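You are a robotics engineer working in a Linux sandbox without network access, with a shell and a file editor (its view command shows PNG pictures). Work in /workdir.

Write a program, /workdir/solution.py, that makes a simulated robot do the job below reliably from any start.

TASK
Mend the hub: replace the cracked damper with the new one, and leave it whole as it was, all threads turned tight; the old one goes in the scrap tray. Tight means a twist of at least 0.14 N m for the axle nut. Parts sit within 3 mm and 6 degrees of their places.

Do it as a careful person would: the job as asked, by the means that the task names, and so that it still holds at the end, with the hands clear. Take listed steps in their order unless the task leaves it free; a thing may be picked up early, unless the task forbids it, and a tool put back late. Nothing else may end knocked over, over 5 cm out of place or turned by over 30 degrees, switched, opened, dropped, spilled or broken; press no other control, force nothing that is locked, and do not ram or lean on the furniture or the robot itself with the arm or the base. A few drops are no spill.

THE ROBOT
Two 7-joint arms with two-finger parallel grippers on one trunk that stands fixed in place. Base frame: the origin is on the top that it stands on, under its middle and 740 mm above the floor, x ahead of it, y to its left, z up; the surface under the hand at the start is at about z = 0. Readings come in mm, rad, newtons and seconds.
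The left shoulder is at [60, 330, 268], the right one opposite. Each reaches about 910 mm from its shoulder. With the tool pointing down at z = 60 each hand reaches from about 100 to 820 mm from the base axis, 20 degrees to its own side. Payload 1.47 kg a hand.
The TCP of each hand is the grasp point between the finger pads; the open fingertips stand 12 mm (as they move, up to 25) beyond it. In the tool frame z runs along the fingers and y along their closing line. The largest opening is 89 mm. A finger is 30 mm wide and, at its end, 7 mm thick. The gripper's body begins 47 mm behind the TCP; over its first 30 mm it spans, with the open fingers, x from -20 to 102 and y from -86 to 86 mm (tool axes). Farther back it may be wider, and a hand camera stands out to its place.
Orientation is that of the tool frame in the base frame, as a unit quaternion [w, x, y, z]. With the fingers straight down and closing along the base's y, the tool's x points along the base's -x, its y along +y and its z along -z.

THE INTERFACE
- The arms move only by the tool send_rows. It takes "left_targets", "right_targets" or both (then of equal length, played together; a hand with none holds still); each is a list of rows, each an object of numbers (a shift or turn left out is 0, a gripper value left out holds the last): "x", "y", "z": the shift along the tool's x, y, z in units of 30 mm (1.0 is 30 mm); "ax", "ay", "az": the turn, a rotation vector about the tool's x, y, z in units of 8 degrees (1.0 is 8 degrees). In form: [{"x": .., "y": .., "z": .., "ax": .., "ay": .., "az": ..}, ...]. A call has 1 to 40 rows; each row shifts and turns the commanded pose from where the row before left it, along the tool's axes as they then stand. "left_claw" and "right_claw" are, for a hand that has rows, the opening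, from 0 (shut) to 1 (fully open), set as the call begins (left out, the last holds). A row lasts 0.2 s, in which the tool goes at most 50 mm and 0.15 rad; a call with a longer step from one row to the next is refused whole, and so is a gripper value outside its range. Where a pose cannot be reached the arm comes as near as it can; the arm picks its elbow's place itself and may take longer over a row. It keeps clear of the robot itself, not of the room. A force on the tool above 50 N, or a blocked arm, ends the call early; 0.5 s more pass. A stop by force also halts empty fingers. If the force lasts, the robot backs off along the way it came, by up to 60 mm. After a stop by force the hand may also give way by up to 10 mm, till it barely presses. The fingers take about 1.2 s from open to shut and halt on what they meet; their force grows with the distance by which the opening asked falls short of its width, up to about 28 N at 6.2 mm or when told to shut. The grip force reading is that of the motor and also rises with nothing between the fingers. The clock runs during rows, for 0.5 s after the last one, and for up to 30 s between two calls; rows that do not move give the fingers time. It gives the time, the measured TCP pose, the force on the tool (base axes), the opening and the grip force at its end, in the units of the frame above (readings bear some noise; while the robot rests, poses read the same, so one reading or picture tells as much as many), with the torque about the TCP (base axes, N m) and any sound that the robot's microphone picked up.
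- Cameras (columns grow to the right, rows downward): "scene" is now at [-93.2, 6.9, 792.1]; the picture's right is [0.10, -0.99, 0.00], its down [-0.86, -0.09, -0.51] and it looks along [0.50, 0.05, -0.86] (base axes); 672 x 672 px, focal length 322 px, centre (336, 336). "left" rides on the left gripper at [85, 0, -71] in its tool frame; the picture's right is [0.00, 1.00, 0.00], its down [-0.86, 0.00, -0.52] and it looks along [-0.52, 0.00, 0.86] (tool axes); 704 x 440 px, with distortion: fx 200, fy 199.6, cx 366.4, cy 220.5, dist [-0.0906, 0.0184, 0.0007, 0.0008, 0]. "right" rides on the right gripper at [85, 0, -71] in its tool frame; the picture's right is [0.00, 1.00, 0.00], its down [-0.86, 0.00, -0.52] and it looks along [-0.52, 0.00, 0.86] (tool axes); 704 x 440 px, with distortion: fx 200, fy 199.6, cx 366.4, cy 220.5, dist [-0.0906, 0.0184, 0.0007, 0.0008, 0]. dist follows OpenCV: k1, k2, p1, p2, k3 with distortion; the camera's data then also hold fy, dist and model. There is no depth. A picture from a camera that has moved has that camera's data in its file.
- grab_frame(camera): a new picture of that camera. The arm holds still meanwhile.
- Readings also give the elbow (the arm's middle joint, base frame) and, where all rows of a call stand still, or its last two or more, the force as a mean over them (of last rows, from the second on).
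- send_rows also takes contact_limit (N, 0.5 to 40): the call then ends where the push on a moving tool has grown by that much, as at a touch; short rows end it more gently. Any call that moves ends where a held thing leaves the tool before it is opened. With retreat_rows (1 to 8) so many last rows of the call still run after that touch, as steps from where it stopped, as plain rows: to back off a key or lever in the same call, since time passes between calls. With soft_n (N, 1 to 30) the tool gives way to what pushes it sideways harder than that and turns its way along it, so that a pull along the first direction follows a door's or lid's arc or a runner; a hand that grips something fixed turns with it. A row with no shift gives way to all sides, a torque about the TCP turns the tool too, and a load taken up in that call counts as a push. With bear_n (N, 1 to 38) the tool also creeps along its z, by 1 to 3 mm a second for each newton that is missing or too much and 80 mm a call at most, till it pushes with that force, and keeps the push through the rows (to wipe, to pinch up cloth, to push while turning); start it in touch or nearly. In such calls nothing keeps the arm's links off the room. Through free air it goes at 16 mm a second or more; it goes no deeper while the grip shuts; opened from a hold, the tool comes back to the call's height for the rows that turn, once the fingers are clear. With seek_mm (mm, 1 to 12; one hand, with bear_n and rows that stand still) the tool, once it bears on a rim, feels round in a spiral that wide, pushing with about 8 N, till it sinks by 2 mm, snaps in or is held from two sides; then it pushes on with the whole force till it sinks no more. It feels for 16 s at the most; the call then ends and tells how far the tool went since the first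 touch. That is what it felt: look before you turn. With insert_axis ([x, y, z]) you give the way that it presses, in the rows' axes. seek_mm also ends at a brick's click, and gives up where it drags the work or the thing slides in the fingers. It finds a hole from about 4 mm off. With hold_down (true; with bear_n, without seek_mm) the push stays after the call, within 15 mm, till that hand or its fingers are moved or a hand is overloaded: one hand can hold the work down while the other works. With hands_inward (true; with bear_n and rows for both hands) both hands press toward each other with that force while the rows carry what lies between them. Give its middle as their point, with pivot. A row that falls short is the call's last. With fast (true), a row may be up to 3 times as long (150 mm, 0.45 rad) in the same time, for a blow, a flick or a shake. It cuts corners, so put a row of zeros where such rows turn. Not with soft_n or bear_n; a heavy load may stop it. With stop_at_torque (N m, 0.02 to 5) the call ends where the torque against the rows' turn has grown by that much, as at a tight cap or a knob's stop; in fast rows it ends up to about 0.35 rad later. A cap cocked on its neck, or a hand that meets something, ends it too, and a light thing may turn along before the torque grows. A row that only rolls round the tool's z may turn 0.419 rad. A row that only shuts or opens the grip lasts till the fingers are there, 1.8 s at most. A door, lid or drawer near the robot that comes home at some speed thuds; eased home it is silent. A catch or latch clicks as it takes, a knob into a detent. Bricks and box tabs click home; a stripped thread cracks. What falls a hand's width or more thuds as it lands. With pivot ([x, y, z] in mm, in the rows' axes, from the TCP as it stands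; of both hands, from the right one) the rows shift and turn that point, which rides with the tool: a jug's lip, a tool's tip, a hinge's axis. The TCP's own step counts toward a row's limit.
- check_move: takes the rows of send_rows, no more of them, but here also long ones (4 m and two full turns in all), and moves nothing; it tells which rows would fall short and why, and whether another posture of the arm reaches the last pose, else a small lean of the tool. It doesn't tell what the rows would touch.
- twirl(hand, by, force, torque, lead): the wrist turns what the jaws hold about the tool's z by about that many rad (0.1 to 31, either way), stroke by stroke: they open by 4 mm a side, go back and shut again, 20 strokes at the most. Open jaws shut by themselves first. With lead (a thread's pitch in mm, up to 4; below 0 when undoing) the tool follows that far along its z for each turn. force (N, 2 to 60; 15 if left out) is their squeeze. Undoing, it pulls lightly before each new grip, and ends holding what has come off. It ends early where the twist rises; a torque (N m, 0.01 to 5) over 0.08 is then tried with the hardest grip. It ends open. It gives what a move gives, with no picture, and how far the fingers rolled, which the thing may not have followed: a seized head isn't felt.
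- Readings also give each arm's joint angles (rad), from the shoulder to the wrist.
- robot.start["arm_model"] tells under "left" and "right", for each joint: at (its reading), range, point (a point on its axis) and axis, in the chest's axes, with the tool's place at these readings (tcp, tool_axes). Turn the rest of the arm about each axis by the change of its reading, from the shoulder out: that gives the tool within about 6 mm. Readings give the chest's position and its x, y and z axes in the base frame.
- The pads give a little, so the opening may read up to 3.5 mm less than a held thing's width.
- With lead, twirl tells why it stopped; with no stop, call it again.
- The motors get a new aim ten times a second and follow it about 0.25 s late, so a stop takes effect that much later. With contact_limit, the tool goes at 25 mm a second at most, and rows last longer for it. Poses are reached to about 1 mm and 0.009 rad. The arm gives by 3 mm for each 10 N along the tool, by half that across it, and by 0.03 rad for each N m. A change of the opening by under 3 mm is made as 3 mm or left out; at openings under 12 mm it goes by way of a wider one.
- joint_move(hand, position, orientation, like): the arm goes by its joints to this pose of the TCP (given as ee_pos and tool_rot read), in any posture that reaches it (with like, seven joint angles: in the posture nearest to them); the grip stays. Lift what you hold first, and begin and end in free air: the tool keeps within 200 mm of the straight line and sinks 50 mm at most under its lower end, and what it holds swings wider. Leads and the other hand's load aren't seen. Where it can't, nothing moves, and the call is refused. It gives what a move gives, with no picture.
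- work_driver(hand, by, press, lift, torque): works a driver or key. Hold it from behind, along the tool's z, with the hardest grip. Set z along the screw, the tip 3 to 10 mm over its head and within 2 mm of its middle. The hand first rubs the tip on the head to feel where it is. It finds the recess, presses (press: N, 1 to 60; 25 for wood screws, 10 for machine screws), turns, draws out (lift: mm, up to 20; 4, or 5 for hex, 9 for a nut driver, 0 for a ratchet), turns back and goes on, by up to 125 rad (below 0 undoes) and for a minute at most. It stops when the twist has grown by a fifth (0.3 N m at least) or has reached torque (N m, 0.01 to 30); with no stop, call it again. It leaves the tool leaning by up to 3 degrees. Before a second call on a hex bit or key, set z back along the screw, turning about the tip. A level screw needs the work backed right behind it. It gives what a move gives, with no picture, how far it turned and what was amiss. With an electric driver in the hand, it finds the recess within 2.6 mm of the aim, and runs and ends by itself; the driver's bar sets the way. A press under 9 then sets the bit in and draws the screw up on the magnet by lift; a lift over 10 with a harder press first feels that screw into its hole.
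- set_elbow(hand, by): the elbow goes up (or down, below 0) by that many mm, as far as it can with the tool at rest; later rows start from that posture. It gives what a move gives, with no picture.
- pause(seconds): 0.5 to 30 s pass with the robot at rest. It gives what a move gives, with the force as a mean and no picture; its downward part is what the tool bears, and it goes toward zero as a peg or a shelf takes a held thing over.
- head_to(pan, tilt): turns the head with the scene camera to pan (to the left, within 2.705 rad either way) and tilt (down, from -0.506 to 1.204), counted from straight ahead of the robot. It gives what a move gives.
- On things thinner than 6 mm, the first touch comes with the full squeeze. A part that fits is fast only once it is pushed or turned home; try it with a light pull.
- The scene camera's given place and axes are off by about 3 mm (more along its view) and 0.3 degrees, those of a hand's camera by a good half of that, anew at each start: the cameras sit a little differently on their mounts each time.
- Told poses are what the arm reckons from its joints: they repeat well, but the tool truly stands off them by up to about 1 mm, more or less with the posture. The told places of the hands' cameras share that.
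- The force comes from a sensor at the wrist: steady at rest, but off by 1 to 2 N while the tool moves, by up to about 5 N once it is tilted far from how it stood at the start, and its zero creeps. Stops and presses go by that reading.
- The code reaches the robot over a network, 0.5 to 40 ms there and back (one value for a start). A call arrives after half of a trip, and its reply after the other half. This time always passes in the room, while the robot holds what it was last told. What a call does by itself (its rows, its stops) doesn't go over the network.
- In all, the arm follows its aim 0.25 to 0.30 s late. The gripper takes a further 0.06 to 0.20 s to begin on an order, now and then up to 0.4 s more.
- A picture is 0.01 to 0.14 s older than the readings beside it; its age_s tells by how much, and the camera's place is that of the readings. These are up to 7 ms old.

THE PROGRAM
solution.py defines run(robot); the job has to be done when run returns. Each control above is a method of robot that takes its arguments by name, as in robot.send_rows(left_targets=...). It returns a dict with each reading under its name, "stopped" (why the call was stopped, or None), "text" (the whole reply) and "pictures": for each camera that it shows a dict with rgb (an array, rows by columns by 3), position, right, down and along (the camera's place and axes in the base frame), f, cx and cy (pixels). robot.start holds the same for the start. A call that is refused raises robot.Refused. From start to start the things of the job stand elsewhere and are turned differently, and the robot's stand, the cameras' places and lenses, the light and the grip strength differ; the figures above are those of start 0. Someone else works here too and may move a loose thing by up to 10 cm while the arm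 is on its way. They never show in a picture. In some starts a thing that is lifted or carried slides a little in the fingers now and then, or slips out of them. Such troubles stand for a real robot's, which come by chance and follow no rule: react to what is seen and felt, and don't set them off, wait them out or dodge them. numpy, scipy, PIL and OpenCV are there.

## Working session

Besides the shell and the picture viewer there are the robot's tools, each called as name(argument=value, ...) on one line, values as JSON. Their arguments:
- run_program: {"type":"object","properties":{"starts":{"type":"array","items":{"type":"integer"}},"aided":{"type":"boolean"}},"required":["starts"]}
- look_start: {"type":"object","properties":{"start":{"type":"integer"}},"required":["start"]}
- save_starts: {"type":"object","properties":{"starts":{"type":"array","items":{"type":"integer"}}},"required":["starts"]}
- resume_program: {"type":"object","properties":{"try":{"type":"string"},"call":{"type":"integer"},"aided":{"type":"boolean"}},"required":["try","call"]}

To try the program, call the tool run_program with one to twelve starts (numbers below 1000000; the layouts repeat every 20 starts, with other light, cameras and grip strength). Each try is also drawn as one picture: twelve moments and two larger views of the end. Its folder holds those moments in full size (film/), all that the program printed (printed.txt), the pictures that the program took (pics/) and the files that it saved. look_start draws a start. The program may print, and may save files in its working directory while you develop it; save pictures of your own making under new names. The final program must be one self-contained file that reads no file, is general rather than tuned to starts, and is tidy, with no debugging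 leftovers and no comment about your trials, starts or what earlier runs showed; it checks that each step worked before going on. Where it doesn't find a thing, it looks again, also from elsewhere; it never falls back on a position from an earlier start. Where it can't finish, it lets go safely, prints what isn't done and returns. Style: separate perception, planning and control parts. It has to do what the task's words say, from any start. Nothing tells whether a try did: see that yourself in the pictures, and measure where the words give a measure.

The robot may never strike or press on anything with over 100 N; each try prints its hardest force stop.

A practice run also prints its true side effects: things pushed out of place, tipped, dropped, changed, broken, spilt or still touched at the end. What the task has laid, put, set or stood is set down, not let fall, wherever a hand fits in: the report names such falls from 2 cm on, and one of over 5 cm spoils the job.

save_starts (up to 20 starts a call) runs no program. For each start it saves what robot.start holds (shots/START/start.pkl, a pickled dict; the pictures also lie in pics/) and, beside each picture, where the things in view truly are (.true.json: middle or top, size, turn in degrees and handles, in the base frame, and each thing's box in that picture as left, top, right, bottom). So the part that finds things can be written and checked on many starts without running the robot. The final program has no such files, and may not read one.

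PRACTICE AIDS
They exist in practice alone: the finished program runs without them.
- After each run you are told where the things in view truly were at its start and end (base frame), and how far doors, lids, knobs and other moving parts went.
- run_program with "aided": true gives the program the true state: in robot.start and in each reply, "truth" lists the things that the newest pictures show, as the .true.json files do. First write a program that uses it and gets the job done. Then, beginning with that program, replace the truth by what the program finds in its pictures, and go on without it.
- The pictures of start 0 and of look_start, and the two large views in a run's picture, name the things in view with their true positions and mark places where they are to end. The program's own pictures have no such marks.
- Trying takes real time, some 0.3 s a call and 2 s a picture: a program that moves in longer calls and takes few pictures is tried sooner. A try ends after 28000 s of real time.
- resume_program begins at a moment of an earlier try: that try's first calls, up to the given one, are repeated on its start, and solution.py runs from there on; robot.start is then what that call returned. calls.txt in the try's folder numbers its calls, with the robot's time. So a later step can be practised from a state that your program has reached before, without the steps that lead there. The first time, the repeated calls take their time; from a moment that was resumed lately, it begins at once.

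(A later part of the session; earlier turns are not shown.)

```bash
cd /workdir && ls -la . src dev runs && cat dev/build.sh && cat src/10_geometry.py src/20_parts.py
```

```text
.:
total 88
drwxr-xr-x  8 agent agent  4096 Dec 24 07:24 .
drwxr-xr-x 22 root  root   4096 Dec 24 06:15 ..
drwxr-xr-x  2 agent agent  4096 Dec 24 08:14 dev
drwxr-xr-x  2 agent agent  4096 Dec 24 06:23 pics
drwxr-xr-x 18 agent agent  4096 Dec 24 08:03 runs
drwxr-xr-x 22 agent agent  4096 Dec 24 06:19 shots
-rw-r--r--  1 agent agent 53213 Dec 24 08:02 solution.py
drwxr-xr-x  2 agent agent  4096 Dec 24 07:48 src
drwxr-xr-x  3 agent agent  4096 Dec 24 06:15 start0
-rw-r--r--  1 agent agent   722 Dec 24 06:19 summ.py

dev:
total 136
drwxr-xr-x 2 agent agent 4096 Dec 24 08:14 .
drwxr-xr-x 8 agent agent 4096 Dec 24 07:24 ..
-rw-r--r-- 1 agent agent 3523 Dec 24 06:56 base.py
-rw-r--r-- 1 agent agent  133 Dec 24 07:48 build.sh
-rw-r--r-- 1 agent agent 4164 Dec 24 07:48 debug.py
-rw-r--r-- 1 agent agent  395 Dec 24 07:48 debug_rec.py
-rw-r--r-- 1 agent agent 1438 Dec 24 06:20 e1.py
-rw-r--r-- 1 agent agent 1851 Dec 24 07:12 e10.py
-rw-r--r-- 1 agent agent  792 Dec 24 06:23 e2.py
-rw-r--r-- 1 agent agent 2178 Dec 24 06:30 e3.py
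-rw-r--r-- 1 agent agent 1071 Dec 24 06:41 e4.py
-rw-r--r-- 1 agent agent 1132 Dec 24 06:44 e5.py
-rw-r--r-- 1 agent agent 1601 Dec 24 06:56 e6.py
-rw-r--r-- 1 agent agent 3000 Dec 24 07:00 e7.py
-rw-r--r-- 1 agent agent  517 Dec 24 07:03 e8.py
-rw-r--r-- 1 agent agent 2568 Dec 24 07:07 e9.py
-rw-r--r-- 1 agent agent  707 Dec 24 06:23 mont.py
-rw-r--r-- 1 agent agent 1805 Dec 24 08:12 pv.py
-rw-r--r-- 1 agent agent 1766 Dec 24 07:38 shapes0.py
-rw-r--r-- 1 agent agent  182 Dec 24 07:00 show.sh
-rw-r--r-- 1 agent agent  983 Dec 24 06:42 t1.py
-rw-r--r-- 1 agent agent 1436 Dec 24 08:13 t10.py
-rw-r--r-- 1 agent agent  543 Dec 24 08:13 t11.py
-rw-r--r-- 1 agent agent 2003 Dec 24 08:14 t12.py
-rw-r--r-- 1 agent agent 1358 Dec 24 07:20 t2.py
-rw-r--r-- 1 agent agent 1190 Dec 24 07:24 t3.py
-rw-r--r-- 1 agent agent  987 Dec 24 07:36 t4.py
-rw-r--r-- 1 agent agent 1062 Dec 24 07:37 t5.py
-rw-r--r-- 1 agent agent 1384 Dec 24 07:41 t6.py
-rw-r--r-- 1 agent agent 1168 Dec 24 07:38 t7.py
-rw-r--r-- 1 agent agent 1499 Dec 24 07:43 t8.py
-rw-r--r-- 1 agent agent  370 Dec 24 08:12 t9.py
-rw-r--r-- 1 agent agent 1478 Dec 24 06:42 vis.py

runs:
total 72
drwxr-xr-x 18 agent agent 4096 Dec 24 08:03 .
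drwxr-xr-x  8 agent agent 4096 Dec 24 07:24 ..
drwxr-xr-x  4 agent agent 4096 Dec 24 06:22 002_start0
drwxr-xr-x  4 agent agent 4096 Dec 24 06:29 003_start0
drwxr-xr-x  4 agent agent 4096 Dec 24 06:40 004_start0
drwxr-xr-x  4 agent agent 4096 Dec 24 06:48 005_start0
drwxr-xr-x  4 agent agent 4096 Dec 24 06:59 006_start0
drwxr-xr-x  4 agent agent 4096 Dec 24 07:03 007_start0
drwxr-xr-x  4 agent agent 4096 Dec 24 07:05 008_start0
drwxr-xr-x  4 agent agent 4096 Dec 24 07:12 009_start0
drwxr-xr-x  4 agent agent 4096 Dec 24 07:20 010_start0
drwxr-xr-x  4 agent agent 4096 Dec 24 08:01 011_start0
drwxr-xr-x  4 agent agent 4096 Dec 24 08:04 012_start1
drwxr-xr-x  4 agent agent 4096 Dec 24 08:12 012_start10
drwxr-xr-x  4 agent agent 4096 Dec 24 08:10 012_start12
drwxr-xr-x  4 agent agent 4096 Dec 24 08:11 012_start14
drwxr-xr-x  4 agent agent 4096 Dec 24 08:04 012_start3
drwxr-xr-x  4 agent agent 4096 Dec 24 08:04 012_start5

src:
total 72
drwxr-xr-x 2 agent agent  4096 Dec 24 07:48 .
drwxr-xr-x 8 agent agent  4096 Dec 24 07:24 ..
-rw-r--r-- 1 agent agent  5811 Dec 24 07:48 10_geometry.py
-rw-r--r-- 1 agent agent  6288 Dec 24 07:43 20_parts.py
-rw-r--r-- 1 agent agent 12309 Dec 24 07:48 30_vision.py
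-rw-r--r-- 1 agent agent  6046 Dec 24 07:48 40_planning.py
-rw-r--r-- 1 agent agent  5085 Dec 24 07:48 50_control.py
-rw-r--r-- 1 agent agent 13115 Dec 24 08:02 60_job.py
cd /workdir && cat src/*.py "$@" > solution.py && python3 -c "import ast;ast.parse(open('solution.py').read())" && wc -l solution.py
"""Mend the hub: take it apart, swap the cracked damper for the new one, and build it up again.

Lengths are in mm and forces in N. Angles are in degrees unless a name says otherwise.
A pose is a 4 x 4 matrix. The file has four parts: models, perception, planning and control.
"""
import math
from dataclasses import dataclass, field

import cv2
import numpy as np
from scipy.spatial import ConvexHull
from scipy.spatial.transform import Rotation


# ======================================================================================
# Models: frames, and the shapes of the parts
# ======================================================================================

def turn(axis, degrees):
    pose = np.eye(4)
    pose[:3, :3] = Rotation.from_euler(axis, degrees, degrees=True).as_matrix()
    return pose


def shift(x=0.0, y=0.0, z=0.0):
    pose = np.eye(4)
    pose[:3, 3] = x, y, z
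    return pose


def upright(x, y, z, yaw=0.0):
    return shift(x, y, z) @ turn("z", yaw)


def raised(pose, height):
    return shift(z=height) @ pose


def small_move(step):
    """The pose made of a shift step[:3] and a rotation vector step[3:]."""
    pose = shift(*step[:3])
    pose[:3, :3] = cv2.Rodrigues(np.radians(np.asarray(step[3:], float)))[0]
    return pose


def apply(pose, points):
    return np.asarray(points, float) @ pose[:3, :3].T + pose[:3, 3]


def inverse(pose):
    return np.linalg.inv(pose)


def heading(pose):
    return math.degrees(math.atan2(pose[1, 0], pose[0, 0]))


def tilt(pose):
    return math.degrees(math.acos(np.clip(pose[2, 2], -1.0, 1.0)))


def wrap(angle, period=360.0):
    return (angle + period / 2) % period - period / 2


def apart(a, b):
    """The level distance between two poses."""
    return float(np.linalg.norm(a[:2, 3] - b[:2, 3]))


def ring(radius, z, count=32, centre=(0.0, 0.0), phase=0.0):
    angles = np.radians(phase) + np.arange(count) * 2 * np.pi / count
    return np.c_[centre[0] + radius * np.cos(angles), centre[1] + radius * np.sin(angles), np.full(count, z)]


def prism(radius, low, high, **options):
    return np.vstack([ring(radius, low, **options), ring(radius, high, **options)])


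def block(xs, ys, zs):
    return np.array([(x, y, z) for x in xs for y in ys for z in zs], float)


class Shape:
    """A rigid thing as convex solids, with closed outlines marked on its level faces.

    Edges are kept as sample points with their direction and the normals of the two faces
    that meet there. Plain solids hide edges but show none of their own.
    """

    def __init__(self, solids=(), marks=(), plain=(), spacing=1.5):
        self.hulls = [ConvexHull(points) for points in [*solids, *plain]]
        self.planes = [np.unique(hull.equations.round(5), axis=0) for hull in self.hulls]
        self.corners = np.vstack([hull.points for hull in self.hulls])
        edges = []
        for hull in self.hulls[:len(solids)]:
            normals = hull.equations[:, :3]
            for face, neighbours in enumerate(hull.neighbors):
                for k, other in enumerate(neighbours):
                    if other > face and normals[face] @ normals[other] < 0.9999:
                        a, b = hull.points[np.delete(hull.simplices[face], k)]
                        edges.append((a, b, normals[face], normals[other], normals[face] @ normals[other] < 0.8))
        for outline, facing in marks:
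            normal = np.array([0.0, 0.0, facing])
            edges += [(a, b, normal, normal, True) for a, b in zip(outline, np.roll(outline, -1, axis=0))]
        samples = []
        for a, b, first, second, sharp in edges:
            length = np.linalg.norm(b - a)
            count = max(1, round(length / spacing))
            samples += [[*(a + (b - a) * (i + 0.5) / count), *((b - a) / length), *first, *second, sharp]
                        for i in range(count)]
        samples = np.array(samples, float).reshape(-1, 13)
        points, _, first, second = np.split(samples[:, :12], 4, axis=1)
        flush = self.holds(points + 0.2 * (first - second)) | self.holds(points + 0.2 * (second - first))
        samples = samples[~flush | self.holds(points + 0.2 * (first + second)) | (first == second).all(axis=1)]
        self.points, self.tangents, self.first, self.second = np.split(samples[:, :12], 4, axis=1)
        self.sharp = samples[:, 12] > 0

    def holds(self, points):
        return np.any([(points @ planes[:, :3].T + planes[:, 3]).max(axis=1) < 0 for planes in self.planes], axis=0)

    def hides(self, eye, points, margin):
        """Which points lie behind this shape, grown by margin, as seen from eye (all in its frame)."""
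        hidden = np.zeros(len(points), bool)
        for planes in self.planes:
            outside = planes[:, :3] @ eye + planes[:, 3] - margin
            slope = (points - eye) @ planes[:, :3].T
            slope[np.abs(slope) < 1e-9] = 1e-9
            crossing = -outside / slope
            enter = np.where(slope < 0, crossing, 0.0).max(axis=1)
            leave = np.where(slope > 0, crossing, 1.0).min(axis=1)
            hidden |= enter < leave
        return hidden

    def edges(self, pose, eye, screens=()):
        """The points and directions (own frame) of the edges seen from eye past (shape, pose) screens."""
        local_eye = apply(inverse(pose), eye)
        sight = local_eye - self.points
        first, second = (sight * self.first).sum(1) > 0, (sight * self.second).sum(1) > 0
        keep = np.flatnonzero((first != second) | (first & self.sharp))
        keep = keep[~self.hides(local_eye, self.points[keep], -0.25)]
        for shape, place in screens:
            into = inverse(place)
            keep = keep[~shape.hides(apply(into, eye), apply(into @ pose, self.points[keep]), 0.8)]
        return self.points[keep], self.tangents[keep]


def polar(radius, angle):
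    return radius * math.cos(math.radians(angle)), radius * math.sin(math.radians(angle))


def bore(radius, height):
    return [(ring(radius, height, 24), 1), (ring(radius, 0.0, 24), -1)]


def boss_marks():
    return [(ring(radius, 55.0, count), 1) for radius, count in ((18.7, 48), (10.9, 32), (6.3, 20))]


def carrier_shape():
    top = 40.0
    teeth = [(*polar(radius, 10 * tooth + angle), top) for tooth in range(36)
             for angle, radius in ((-1.5, 69.4), (1.5, 69.4), (4.3, 76.0), (5.7, 76.0))]
    holes = [(ring(6.5, top, 12, polar(57.4, angle)), 1) for angle in range(0, 360, 45)]
    bolts = [prism(6.2, top, top + 4.7, count=6, centre=polar(40.7, angle)) for angle in range(45, 360, 90)]
    return Shape([prism(23.85, top, 55.0, count=64), *bolts], [(np.array(teeth), 1), *holes, *boss_marks()],
                 [prism(69.4, top - 5, top), prism(56.0, 0.0, top)], spacing=2.5)


def damper_shape():
    """Two rubber blocks and the bridge that joins them. The origin lies 40 mm out from the axle, along x."""
    def layer(side, z, inset):
        outer, inner, gap, slot = 57.0 - inset, 26.7 + inset, 5.8 + inset, 2.6 + inset / 2
        arc = np.linspace(math.asin(slot / outer), math.pi / 4 - math.asin(gap / outer), 5)
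        ends = (math.asin(slot / inner), math.pi / 4 - math.asin(gap / inner))
        return [(radius * math.cos(angle) - 40, side * radius * math.sin(angle), z)
                for radius, angles in ((outer, arc), (inner, ends)) for angle in angles]

    blocks = [np.array([point for z, inset in ((0, 2.0), (5, 0), (22, 0), (24, 0.8)) for point in layer(side, z, inset)])
              for side in (1, -1)]
    return Shape([*blocks, block((-6.1, 9.5), (-3.0, 3.0), (16, 24))])


def tray_shape():
    walls = [block((-70, 70), (side * 46, side * 50), (0, 28)) for side in (1, -1)]
    walls += [block((side * 66, side * 70), (-46, 46), (0, 28)) for side in (1, -1)]
    return Shape([*walls, block((-66, 66), (-46, 46), (0, 4))], spacing=4.0)


def finger_reach(width):
    """How far the fingertips stand beyond the TCP at this opening."""
    return math.sqrt(60.0 ** 2 - ((width - 14) / 2) ** 2) - 34.8


def hand_down(x, y, z, direction):
    """The tool pose with the fingers straight down and the camera standing out in this direction."""
    return upright(x, y, z, direction) @ turn("x", 180)


def finger_points(width, side, profile):
    """Corners of one finger in the tool frame, from (back from the tip, out from the pad) pairs."""
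    return np.array([(x, side * (width / 2 + out), finger_reach(width) - back)
                     for back, out in profile for x in (-15, 0, 15)])


def hand_shape(width):
    """What of the hand stands in its own camera's way."""
    profiles = (((0, 0), (0, 7), (18, 11), (48, 0), (48, 11)), ((42, 0), (40, 17), (80, 42), (90, 0)))
    fingers = [finger_points(width, side, profile) for side in (1, -1) for profile in profiles]
    return Shape(plain=[*fingers, block((-40, 15), (-58, 58), (-120, -44))])


def hand_points(width):
    """Points on the underside of fingers, body and camera, in the tool frame."""
    profile = ((0, 0), (0, 7), (18, 11), (30, 11), (42, 18), (55, 25), (68, 35), (85, 42))
    return np.vstack([finger_points(width, 1, profile), finger_points(width, -1, profile),
                      block((-22, 0, 22), np.linspace(-45, 45, 7), (-47,)),
                      block((-40, 40), (-40, -20, 0, 20, 40), (-80,)),
                      block(np.linspace(30, 104, 7), (-16, 0, 16), (-68,))])


@dataclass(frozen=True, eq=False)
class Grip:
    """A way to hold a part: the tool's pose in the part's frame, the held width, the opening to come in with."""
    tool: np.ndarray
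    width: float
    opening: float


def pinches(width, opening, tips, directions, x=0.0):
    """Grips from above, with the fingertips at the given height in the part's frame."""
    return tuple(Grip(hand_down(x, 0, tips + finger_reach(width), direction), width, opening) for direction in directions)


@dataclass(frozen=True, eq=False)
class Part:
    """A thing on the bench. Its origin is the middle of its underside."""
    name: str
    shape: Shape
    colour: str
    period: float                 # the turn after which it looks the same; 0 if it is round
    seat: float = 0.0             # the height of its underside on the whole hub
    grips: tuple = ()
    weight: float = 0.0

    @property
    def height(self):
        return float(self.shape.corners[:, 2].max())

    @property
    def radius(self):
        return float(np.linalg.norm(self.shape.corners[:, :2], axis=1).max())


ALL_ROUND = range(0, 360, 30)
NUT = Part("axle nut", Shape([prism(11.05, 1.8, 13, count=6), prism(12.3, 0, 1.8)], bore(5.9, 13), spacing=1.2),
           "brass", 60, 167.5, pinches(19.0, 36, 2.5, range(0, 360, 60)))
WASHER = Part("washer", Shape([prism(14, 0, 2.5, count=48)], bore(6.7, 2.5), spacing=1.2),
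              "brass", 0, 165.0, pinches(28.0, 40, -4.0, ALL_ROUND))
COLLAR = Part("collar", Shape([prism(11, 0, 18, count=40)], bore(6.8, 18), spacing=1.2),
              "grey", 0, 147.0, pinches(22.0, 38, 4.0, ALL_ROUND))
CARRIER = Part("sprocket carrier", carrier_shape(), "grey", 90, 92.0, pinches(47.5, 64, 42.0, range(0, 360, 90)), 6.8)
DAMPER_GRIPS = pinches(70.0, 81, 16.0, (0, 180), x=14.0)
NEW_DAMPER = Part("new damper", damper_shape(), "grey", 360, 88.0, DAMPER_GRIPS)
OLD_DAMPER = Part("cracked damper", NEW_DAMPER.shape, "tan", 360, 88.0, DAMPER_GRIPS)
TRAY = Part("scrap tray", tray_shape(), "red", 180)
REST = Part("washer rest", Shape([block((-25, 25), (-3, 3), (0, 7))]), "tan", 180)
BOSS = Shape([prism(23.85, 40, 55, count=64)], boss_marks())

# The fixture, in the hub's frame: the origin is on the bench under the axle, x points away from the robot.
BOARD_TOP, BLOCK_TOP, RIM_TOP, AXLE_TOP = 12.0, 42.0, 103.5, 184.0
BOARD_X, BOARD_Y = (-82.0, 218.0), (-400.0, 400.0)
REST_PLACE = shift(48, -332, BOARD_TOP)
TRAY_FLOOR = 4.0
POCKETS = [upright(0, 0, NEW_DAMPER.seat, angle) @ shift(40) for angle in range(45, 360, 90)]
FIXTURE = Shape(plain=[block((-80, 80), (-80, 80), (0, BLOCK_TOP)), prism(72, BLOCK_TOP, 88), prism(61, 88, RIM_TOP),
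                       prism(5.2, RIM_TOP, AXLE_TOP, count=12)])
THREAD_PITCH = 1.25
```

```bash
cd /workdir && cat src/00*.py 2>/dev/null; cat src/30_vision.py
```

```text
# ======================================================================================
# Perception
# ======================================================================================

GOOD_MATCH, FAIR_MATCH = 0.42, 0.3


def edge_tensor(image):
    """For each pixel the edge energy, and its two parts by doubled direction."""
    across, down = (cv2.Scharr(image, -1, dx, 1 - dx) / 32 for dx in (1, 0))
    xx, yy, xy = (across * across).sum(2), (down * down).sum(2), (across * down).sum(2)
    return np.dstack([xx + yy, xx - yy, 2 * xy])


class View:
    """A picture with its camera, and the edge strength in it by direction."""

    def __init__(self, picture, bias=np.eye(4), mount=np.eye(4), screens=()):
        self.rgb = np.asarray(picture["rgb"])[:, :, :3].astype(np.float32)
        left, _, right = np.linalg.svd(np.column_stack([picture[k] for k in ("right", "down", "along")]))
        self.told = shift(*picture["position"])
        self.told[:3, :3] = left @ right
        self.pose = bias @ self.told @ mount
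        self.focal = np.array([picture["f"], picture.get("fy", picture["f"])], float)
        self.middle = np.array([picture["cx"], picture["cy"]], float) - 0.5
        self.distortion = np.array(picture.get("dist", np.zeros(5)), float)
        self.screens = list(screens)
        self.tone = cv2.GaussianBlur(np.sqrt(self.rgb + 4.0), (0, 0), 0.7)
        self.tensor = edge_tensor(self.tone)
        self.grain = float(np.median(self.tensor[..., 0]))

    @property
    def eye(self):
        return self.pose[:3, 3]

    def project(self, points, pose=None):
        pose = self.pose if pose is None else pose
        seen = (np.asarray(points, float) - pose[:3, 3]) @ pose[:3, :3]
        depth = np.maximum(seen[..., 2], 1e-3)
        x, y = np.clip(seen[..., 0] / depth, -4, 4), np.clip(seen[..., 1] / depth, -4, 4)
        k1, k2, p1, p2, k3 = self.distortion
        r2 = x * x + y * y
        gain = 1 + r2 * (k1 + r2 * (k2 + r2 * k3))
        bent = np.stack([x * gain + 2 * p1 * x * y + p2 * (r2 + 2 * x * x),
                         y * gain + p1 * (r2 + 2 * y * y) + 2 * p2 * x * y], axis=-1)
        return bent * self.focal + self.middle

    def inside(self, pixels, border=3):
        height, width = self.rgb.shape[:2]
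        return ((pixels > border) & (pixels < (width - 1 - border, height - 1 - border))).all(axis=-1)

    def outline(self, shape, pose, screens=()):
        """The visible edge points of a shape (own frame), their pixels and their normals in the picture."""
        points, tangents = shape.edges(pose, self.eye, [*self.screens, *screens])
        pixels = self.project(apply(pose, points))
        along = self.project(apply(pose, points + 0.2 * tangents)) - pixels
        length = np.linalg.norm(along, axis=1)
        keep = self.inside(pixels) & (length > 0.3 * np.median(length) if len(length) else True)
        normals = along[keep, ::-1] * (1, -1) / length[keep, None]
        return points[keep], pixels[keep], normals


def sample(image, pixels):
    """Bilinear samples of an image at a rows x columns x 2 array of pixels."""
    pixels = pixels.astype(np.float32)
    return cv2.remap(image, pixels[..., 0], pixels[..., 1], cv2.INTER_LINEAR)


def agreement(view, pixels, normals):
    """From -1 to 1: how clearly an edge with the given normal runs through each pixel."""
    total, even, odd = np.moveaxis(sample(view.tensor, pixels), -1, 0)
    nx, ny = normals[..., 0], normals[..., 1]
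    return (even * (nx * nx - ny * ny) + odd * 2 * nx * ny) / (total + 4 * view.grain + 0.01)


def match(view, shape, pose, screens=()):
    """How well a shape at a pose explains the picture's edges; 0 where too little of it is in view."""
    _, pixels, normals = view.outline(shape, pose, screens)
    return float(agreement(view, pixels[None], normals).mean()) if len(pixels) > 15 else 0.0


def nearest_edges(view, pixels, normals, reach):
    """For each pixel the distance along its normal to the likeliest edge, and a weight for it."""
    steps = np.linspace(-reach - 1, reach + 1, 41)
    line = pixels[:, None] + normals[:, None] * steps[None, :, None]
    total, even, odd = np.moveaxis(sample(view.tensor, line), -1, 0)
    nx, ny = normals[:, :1], normals[:, 1:]
    strength = np.sqrt(np.maximum(total + even * (nx * nx - ny * ny) + odd * 2 * nx * ny, 0) / 2)
    peak = np.zeros_like(strength)
    peak[:, 1:-1] = (strength[:, 1:-1] >= strength[:, :-2]) & (strength[:, 1:-1] > strength[:, 2:])
    merit = peak * np.maximum(agreement(view, line, normals[:, None]), 0) * np.sqrt(strength)
    best = (merit * np.exp(-(steps / reach) ** 2)).argmax(axis=1)
    crest = np.maximum(strength - 0.6 * strength[np.arange(len(best)), best, None], 0)
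    crest *= np.abs(steps - steps[best, None]) < 1.3
    distance = (crest * steps).sum(1) / (crest.sum(1) + 1e-9)
    found = pixels + normals * distance[:, None]
    weight = np.maximum(agreement(view, found[None], normals)[0], 0) * (merit.max(axis=1) > 0)
    return distance, weight


def refine(scene, spread, reaches=(4.0, 3.0, 2.0, 1.5, 1.5)):
    """Fit numbers, each expected within its spread of 0, so that the scene's edges meet the pictures'.

    scene(numbers) lists (view, camera pose, shape, shape pose, screens). Returns the numbers.
    """
    spread = np.asarray(spread, float)
    numbers = np.zeros(len(spread))
    for reach in reaches:
        ties = []
        for view, camera, shape, pose, screens in scene(numbers):
            view.pose = camera
            points, pixels, normals = view.outline(shape, pose, screens)
            distance, weight = nearest_edges(view, pixels, normals, reach) if len(points) else (np.zeros(0),) * 2
            ties.append((points, normals, (pixels * normals).sum(1) + distance, weight))

        def misses(trial):
            return np.concatenate([(view.project(apply(pose, points), camera) * normals).sum(1) - goal
                                   for (view, camera, _, pose, _), (points, normals, goal, _)
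                                   in zip(scene(trial), ties)])

        trust = np.concatenate([tie[3] for tie in ties])
        miss = misses(numbers)
        slopes = np.column_stack([(misses(numbers + 0.01 * unit) - miss) / 0.01 for unit in np.eye(len(spread))])
        step = np.zeros(len(spread))
        for _ in range(4):
            weight = trust / (1 + ((miss + slopes @ step) / (0.35 * reach)) ** 2)
            step = -np.linalg.solve(slopes.T @ (slopes * weight[:, None]) + np.diag(spread ** -2.0),
                                    slopes.T @ (miss * weight) + numbers / spread ** 2)
        numbers = numbers + step
    return numbers


def fit(views, shape, pose, screens=(), spread=(4, 4, 0.3, 0.01, 0.01, 6)):
    """The pose near the given one that suits the views best. spread: how far it may shift and turn, in base axes."""
    cameras = [view.pose for view in views]

    def moved(step):
        return shift(*pose[:3, 3]) @ small_move(step) @ shift(*-pose[:3, 3]) @ pose

    return moved(refine(lambda step: [(view, camera, shape, moved(step), screens)
                                      for view, camera in zip(views, cameras)], spread))


def sightings(view, shape, centre, half, turns, count):
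    """The likeliest poses of a shape that lies like centre, within half of it and turned by one of turns.

    The picture is redrawn as seen from straight above, and the shape's outline is slid over it.
    """
    lying = shift(*-centre[:3, 3]) @ centre
    points, tangents = shape.edges(lying, np.array([0.0, 0.0, 1e5]))
    points, tangents = apply(lying, points), tangents @ lying[:3, :3].T
    level, size = centre[2, 3] + np.median(points[:, 2]), np.linalg.norm(points[:, :2], axis=1).max()
    cell = max((view.eye[2] - level) / view.focal[0], size / 35)
    rim, span = math.ceil(size / cell) + 1, math.ceil(half / cell)
    steps = np.arange(-span - rim, span + rim + 1) * cell
    xs, ys = np.meshgrid(centre[0, 3] + steps, centre[1, 3] + steps)
    pixels = view.project(np.dstack([xs, ys, np.full_like(xs, level)]))
    tensor = edge_tensor(sample(view.tone, pixels))
    field = tensor[..., 1:] / (tensor[..., :1] + 6 * view.grain + 0.02) * view.inside(pixels)[..., None]
    even, odd = cv2.split(cv2.GaussianBlur(field.astype(np.float32), (0, 0), 0.8))
    scores = []
    for angle in turns:
        column, row = np.round(apply(turn("z", angle), points)[:, :2] / cell).astype(int).T + rim
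        doubled = 2 * (np.arctan2(tangents[:, 1], tangents[:, 0]) + math.radians(angle + 90))
        score = 0.0
        for image, weights in ((even, np.cos(doubled)), (odd, np.sin(doubled))):
            kernel = np.zeros((2 * rim + 1, 2 * rim + 1), np.float32)
            np.add.at(kernel, (row, column), weights / len(weights))
            score = score + cv2.filter2D(image, -1, kernel)[rim:-rim, rim:-rim]
        scores.append(score)
    best, which = np.max(scores, axis=0), np.argmax(scores, axis=0)
    peaks = np.argwhere((best >= cv2.dilate(best, np.ones((7, 7)))) & (best > 0.12))
    peaks = sorted(peaks, key=lambda peak: -best[tuple(peak)])[:count]
    return [upright(xs[row + rim, column + rim], ys[row + rim, column + rim], centre[2, 3], turns[which[row, column]])
            @ lying for row, column in peaks]


def tint(view, shape, pose, screens=()):
    """The logarithms of red over green and of green over blue on a thing."""
    points = view.outline(shape, pose, screens)[0]
    inner = 0.85 * points + 0.15 * shape.corners.mean(axis=0)
    colours = np.log(sample(view.rgb, view.project(apply(pose, inner))[None])[0] + 3.0)
    return np.median(colours[:, :2] - colours[:, 1:], axis=0)


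def has_colour(view, part, pose, screens=()):
    red, yellow = tint(view, part.shape, pose, screens)
    return {"red": red > 0.5, "brass": yellow > 0.35, "tan": red + yellow > 0.35, "grey": red + yellow < 0.35}[part.colour]


def find(view, part, centre, half, screens=(), count=6):
    """The pose of a part that lies like centre and within half of it, or None if the view shows none."""
    if part is CARRIER:
        guesses = [fit([view], BOSS, guess, screens) for guess in sightings(view, BOSS, centre, half, [0], count)]
        guesses = [max((guess @ turn("z", angle) for angle in np.arange(-45, 45, 1.5)),
                       key=lambda pose: match(view, part.shape, pose, screens)) for guess in guesses]
    else:
        turns = np.arange(-part.period / 2, part.period / 2, 6) if part.period else [0]
        guesses = sightings(view, part.shape, centre, half, turns, count)
    poses = [fit([view], part.shape, guess, screens) for guess in guesses]
    rated = [(match(view, part.shape, pose, screens), pose) for pose in poses]
    rated = [(score, pose) for score, pose in rated if score > GOOD_MATCH and has_colour(view, part, pose, screens)]
    return max(rated, key=lambda entry: entry[0])[1] if rated else None


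def calibrate(views, carrier, screens):
    """From views of the sprocket all round: the camera's error on its mount, and the sprocket's pose."""
    def scene(numbers):
        return [(view, shift(*numbers[10 + 3 * i:13 + 3 * i]) @ view.told @ small_move(numbers[:6]),
                 CARRIER.shape, carrier @ upright(*numbers[6:10]), screens) for i, view in enumerate(views)]

    numbers = refine(scene, [2, 2, 2, 0.2, 0.2, 0.2, 5, 5, 0.3, 2] + [0.1] * 3 * len(views), (5, 4, 3, 2, 1.5, 1.5))
    return small_move(numbers[:6]), carrier @ upright(*numbers[6:10])


def held_pose(view, part, expected, screens):
    """Where a part that was at expected now hangs in the fingers, or None if the view does not show it."""
    spread = (1.5, 1.5, 3, 1.5, 1.5, 1.5)
    poses = [fit([view], part.shape, raised(expected, -slide), screens, spread) for slide in (0, 3, 6, 9, 12)]
    scores = [match(view, part.shape, pose, screens) - 0.01 * k for k, pose in enumerate(poses)]
    return poses[int(np.argmax(scores))] if max(scores) > FAIR_MATCH else None


def cracked_pocket(view, hub):
    """The pocket whose damper is tan and not black, or None if none stands out."""
    warmth = [tint(view, NEW_DAMPER.shape, hub @ pocket, [(FIXTURE, hub)]).sum() for pocket in POCKETS]
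    order = np.argsort(warmth)
    return hub @ POCKETS[order[-1]] if warmth[order[-1]] - warmth[order[-2]] > 0.2 else None
```

```bash
cd /workdir && cat src/40_planning.py src/50_control.py
```

```text
# ======================================================================================
# Planning
# ======================================================================================

NEAREST, FARTHEST, MOST_TWIST = 140.0, 705.0, 165.0
PARKING = {NUT: (140, -105), COLLAR: (75, -150), CARRIER: (125, -240)}


class Obstacle:
    """All the room under some points: their level outline, up to the highest of them."""

    def __init__(self, points, passable=True):
        self.sides = ConvexHull(points[:, :2]).equations
        self.top = float(points[:, 2].max())
        self.passable = passable

    def distances(self, points):
        return (points[:, :2] @ self.sides[:, :2].T + self.sides[:, 2]).max(axis=1)

    def gap(self, points):
        """The room left by the points. Height counts fourfold, as the hand feels its way down."""
        return float(np.maximum(self.distances(points), 4 * (points[:, 2] - self.top)).min())


def obstacles_of(shape, pose):
    return [Obstacle(apply(pose, hull.points)) for hull in shape.hulls]


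class Bench:
    """What is known of the bench: where the hub stands, and where each thing was last seen."""

    def __init__(self, hub, shoulders):
        self.hub = hub
        self.places = {part: self.seat(part) for part in (NUT, WASHER, COLLAR, CARRIER)}
        self.places[REST] = hub @ REST_PLACE
        self.dampers = [hub @ pocket for pocket in POCKETS]
        beyond = (block((BOARD_X[1] + 10, 500), (-500, 0), (0, 270)), block((-150, 300), (BOARD_Y[1], 700), (0, 150)))
        self.surroundings = [Obstacle(apply(hub, points)) for points in beyond]
        self.surroundings += [Obstacle(prism(radius, 0, top, centre=centre), passable=False) for centre, radius, top
                              in [((10, 0), 55, 600), *((shoulder[:2], 63, 330) for shoulder in shoulders)]]

    def seat(self, part):
        return raised(self.hub, part.seat)

    def on_axle(self, pose):
        return apart(pose, self.hub) < 4 and pose[2, 3] > 85

    def things(self, without=()):
        """The shape and pose of the hub and of all that lies on and around it."""
        return [(FIXTURE, self.hub), *((NEW_DAMPER.shape, pose) for pose in self.dampers),
                *((part.shape, pose) for part, pose in self.places.items() if part not in without)]

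    def obstacles(self, without=()):
        return self.surroundings + [found for thing in self.things(without) for found in obstacles_of(*thing)]

    def free_spot(self, part, wish, room=25.0):
        """The place on the board nearest to wish (hub frame) with that much room round the part."""
        edge = part.radius + 10
        spots = block(np.arange(BOARD_X[0] + edge, BOARD_X[1] - edge, 5), np.arange(BOARD_Y[0] + edge, BOARD_Y[1] - edge, 5),
                      (BOARD_TOP,))
        gaps = np.min([obstacle.distances(apply(self.hub, spots)) for obstacle in self.obstacles([part])], axis=0)
        cost = np.linalg.norm(spots[:, :2] - wish, axis=1) + 30 * np.maximum(part.radius + room - gaps, 0)
        return self.hub @ shift(*spots[cost.argmin()])


def all_round(pose, step=30):
    return [pose @ turn("z", angle) for angle in range(0, 360, step)]


def bearing(shoulder, pose):
    return math.degrees(math.atan2(pose[1, 3] - shoulder[1], pose[0, 3] - shoulder[0]))


def awkwardness(shoulder, tool, widths, obstacles):
    """How tight a tool pose is for the arm and among the obstacles; infinite if it cannot be had."""
    reach = float(np.linalg.norm(tool[:2, 3] - shoulder[:2]))
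    twist = abs(wrap(heading(tool) - bearing(shoulder, tool)))
    margins = [(FARTHEST - reach) / 4, (reach - NEAREST) / 4, (MOST_TWIST - twist) / 2]
    if min(margins) > 0:
        points = apply(tool, np.vstack([hand_points(width) for width in widths]))
        margins += [obstacle.gap(points) for obstacle in obstacles]
    if min(margins) <= 0:
        return math.inf
    return float(np.exp(-np.array(margins) / 6).sum()) + twist / 3000 + reach / 5000


@dataclass
class Plan:
    hand: "Hand"
    grip: Grip
    goal: np.ndarray
    cost: float


def plan_carry(hands, grips, start, goals, obstacles):
    """The easiest hand, grip and goal with which to take a thing from start to one of the goals, or None."""
    plans = []
    for hand in hands:
        for grip in grips:
            def cost(pose):
                return awkwardness(hand.shoulder, pose @ grip.tool, (grip.width, grip.opening), obstacles)

            first = cost(start)
            if first < math.inf:
                plans += [Plan(hand, grip, goal, first + cost(goal) + abs(wrap(heading(goal) - heading(start))) / 3000)
                          for goal in goals]
    return min((plan for plan in plans if plan.cost < math.inf), key=lambda plan: plan.cost, default=None)


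def route(hand, goal, points, obstacles):
    """Tool poses up, across and down to the goal that keep the points (tool frame) over the obstacles.

    The hand turns the way round that keeps its last joint within its range.
    """
    start = hand.aim
    swing = wrap(bearing(hand.shoulder, goal) - bearing(hand.shoulder, start))
    spin = wrap(hand.twist + heading(goal) - heading(start) - swing) - hand.twist + swing

    def level(share, height):
        return hand_down(*(start[:2, 3] + share * (goal[:2, 3] - start[:2, 3])), height, heading(start) + share * spin)

    swept = np.vstack([apply(level(share, 0.0), points) for share in np.linspace(0, 1, 25)])
    height = BOARD_TOP + 25 - swept[:, 2].min()
    for obstacle in obstacles:
        near = obstacle.distances(swept) < 15
        if obstacle.passable and near.any():
            height = max(height, obstacle.top + 15 - swept[near, 2].min())
    first, last = max(start[2, 3], height), max(goal[2, 3], height)
    shares = np.linspace(0, 1, math.ceil(abs(spin) / 150) + 2)[1:-1]
    return ([raised(start, first - start[2, 3])], [*(level(share, first + share * (last - first)) for share in shares),
                                                  raised(goal, last - goal[2, 3])], [goal])


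# ======================================================================================
# Control
# ======================================================================================

class Mishap(Exception):
    """A step went wrong in a way that another try may put right."""


class Stuck(Exception):
    """The job cannot go on."""


class Link:
    """The robot, with its newest readings."""

    def __init__(self, robot):
        self.robot = robot
        self.readings = dict(robot.start)

    def call(self, control, **arguments):
        """Runs a control, and returns why it stopped or None."""
        try:
            self.readings.update(getattr(self.robot, control)(**arguments))
        except self.robot.Refused as refusal:
            raise Mishap(f"the robot refused a call: {refusal}") from refusal
        return self.readings["stopped"]


@dataclass
class Load:
    """A part in the fingers, with its pose in the tool frame."""
    part: Part
    grip: Grip
    pose: np.ndarray


def rows_between(start, goal, pace):
    """The rows of a straight move in steps of at most pace."""
    whole = inverse(start) @ goal
    rotation = np.degrees(cv2.Rodrigues(whole[:3, :3])[0].ravel())
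    count = math.ceil(max(np.linalg.norm(whole[:3, 3]) / pace, np.linalg.norm(rotation) / 8.0) - 1e-3)
    steps = [small_move([0, 0, 0, *rotation * k / count])[:3, :3].T @ whole[:3, 3] / count for k in range(count)]
    return [dict(zip(("x", "y", "z", "ax", "ay", "az"), np.r_[step / 30.0, rotation / count / 8.0].tolist()))
            for step in steps]


class Hand:
    """One arm with its gripper and camera."""

    FULL_OPENING = 89.0

    def __init__(self, link, side):
        self.link, self.side = link, side
        model = link.readings["arm_model"][side]
        self.shoulder = np.add(model["point"][0], link.readings["chest position"])
        self.roll_sense = -np.sign(np.dot(model["axis"][6], model["tool_axes"][2]))
        self.bias, self.mount = np.eye(4), np.eye(4)
        self.load = None
        self.aim = self.pose

    def reading(self, name):
        return np.array(self.link.readings[f"{self.side}_{name}"], float)

    @property
    def pose(self):
        pose = shift(*self.reading("ee_pos"))
        pose[:3, :3] = Rotation.from_quat(np.roll(self.reading("tool_rot"), -1)).as_matrix()
        return self.bias @ pose

    @property
    def width(self):
        return float(self.reading("gripper_width"))

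    @property
    def twist(self):
        """How far the last joint has turned the hand to the left, seen from above."""
        return self.roll_sense * math.degrees(self.reading("joint angles")[6])

    @property
    def rest_pose(self):
        outward = np.sign(self.shoulder[1])
        return hand_down(self.shoulder[0] + 260, self.shoulder[1] + 70 * outward, 330, -45 * outward)

    def correct(self, bias, mount):
        self.aim = bias @ inverse(self.bias) @ self.aim
        self.bias, self.mount = bias, mount

    def look(self):
        picture = self.link.robot.grab_frame(camera=self.side)["pictures"][self.side]
        return View(picture, self.bias, self.mount, [(hand_shape(self.width), self.pose)])

    def send(self, rows, opening=None, **options):
        if opening is not None:
            options[f"{self.side}_claw"] = min(opening / self.FULL_OPENING, 1.0)
        return self.link.call("send_rows", **{f"{self.side}_targets": rows}, **options)

    def move(self, *legs, pace=45.0, opening=None, **options):
        """Goes through each leg's poses, with a halt after each leg. Returns whether a touch stopped it."""
        rows, goal = [], self.aim
        for leg in legs:
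            before = len(rows)
            for pose in leg if isinstance(leg, list) else [leg]:
                rows, goal = rows + rows_between(goal, pose, pace), pose
            rows += [{}] * (len(rows) > before)
        rows, stopped = rows[:-1] or [{}], None
        while rows and not stopped:
            rows, stopped = rows[40:], self.send(rows[:40], opening, **options)
        missed = inverse(goal) @ self.pose
        error = np.r_[missed[:3, 3], np.degrees(cv2.Rodrigues(missed[:3, :3])[0].ravel())]
        arrived = not stopped and np.abs(error).max() < 6
        self.aim = goal @ small_move(0.25 * error) if arrived else self.pose
        self.check_load()
        if not arrived and not (stopped and "contact_limit" in options):
            raise Mishap(f"the {self.side} hand did not get to its goal: {stopped or 'out of reach'}")
        return bool(stopped)

    def check_load(self):
        if self.load and self.width < 0.6 * self.load.grip.width:
            name, self.load = self.load.part.name, None
            raise Mishap(f"the {name} slipped out of the fingers")

    def set_opening(self, opening):
        self.send([{}], opening)

    def twirl(self, by, torque):
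        stopped = self.link.call("twirl", hand=self.side, by=by, force=30, torque=torque,
                                 lead=math.copysign(THREAD_PITCH, by))
        self.aim = self.pose
        return stopped or ""
```

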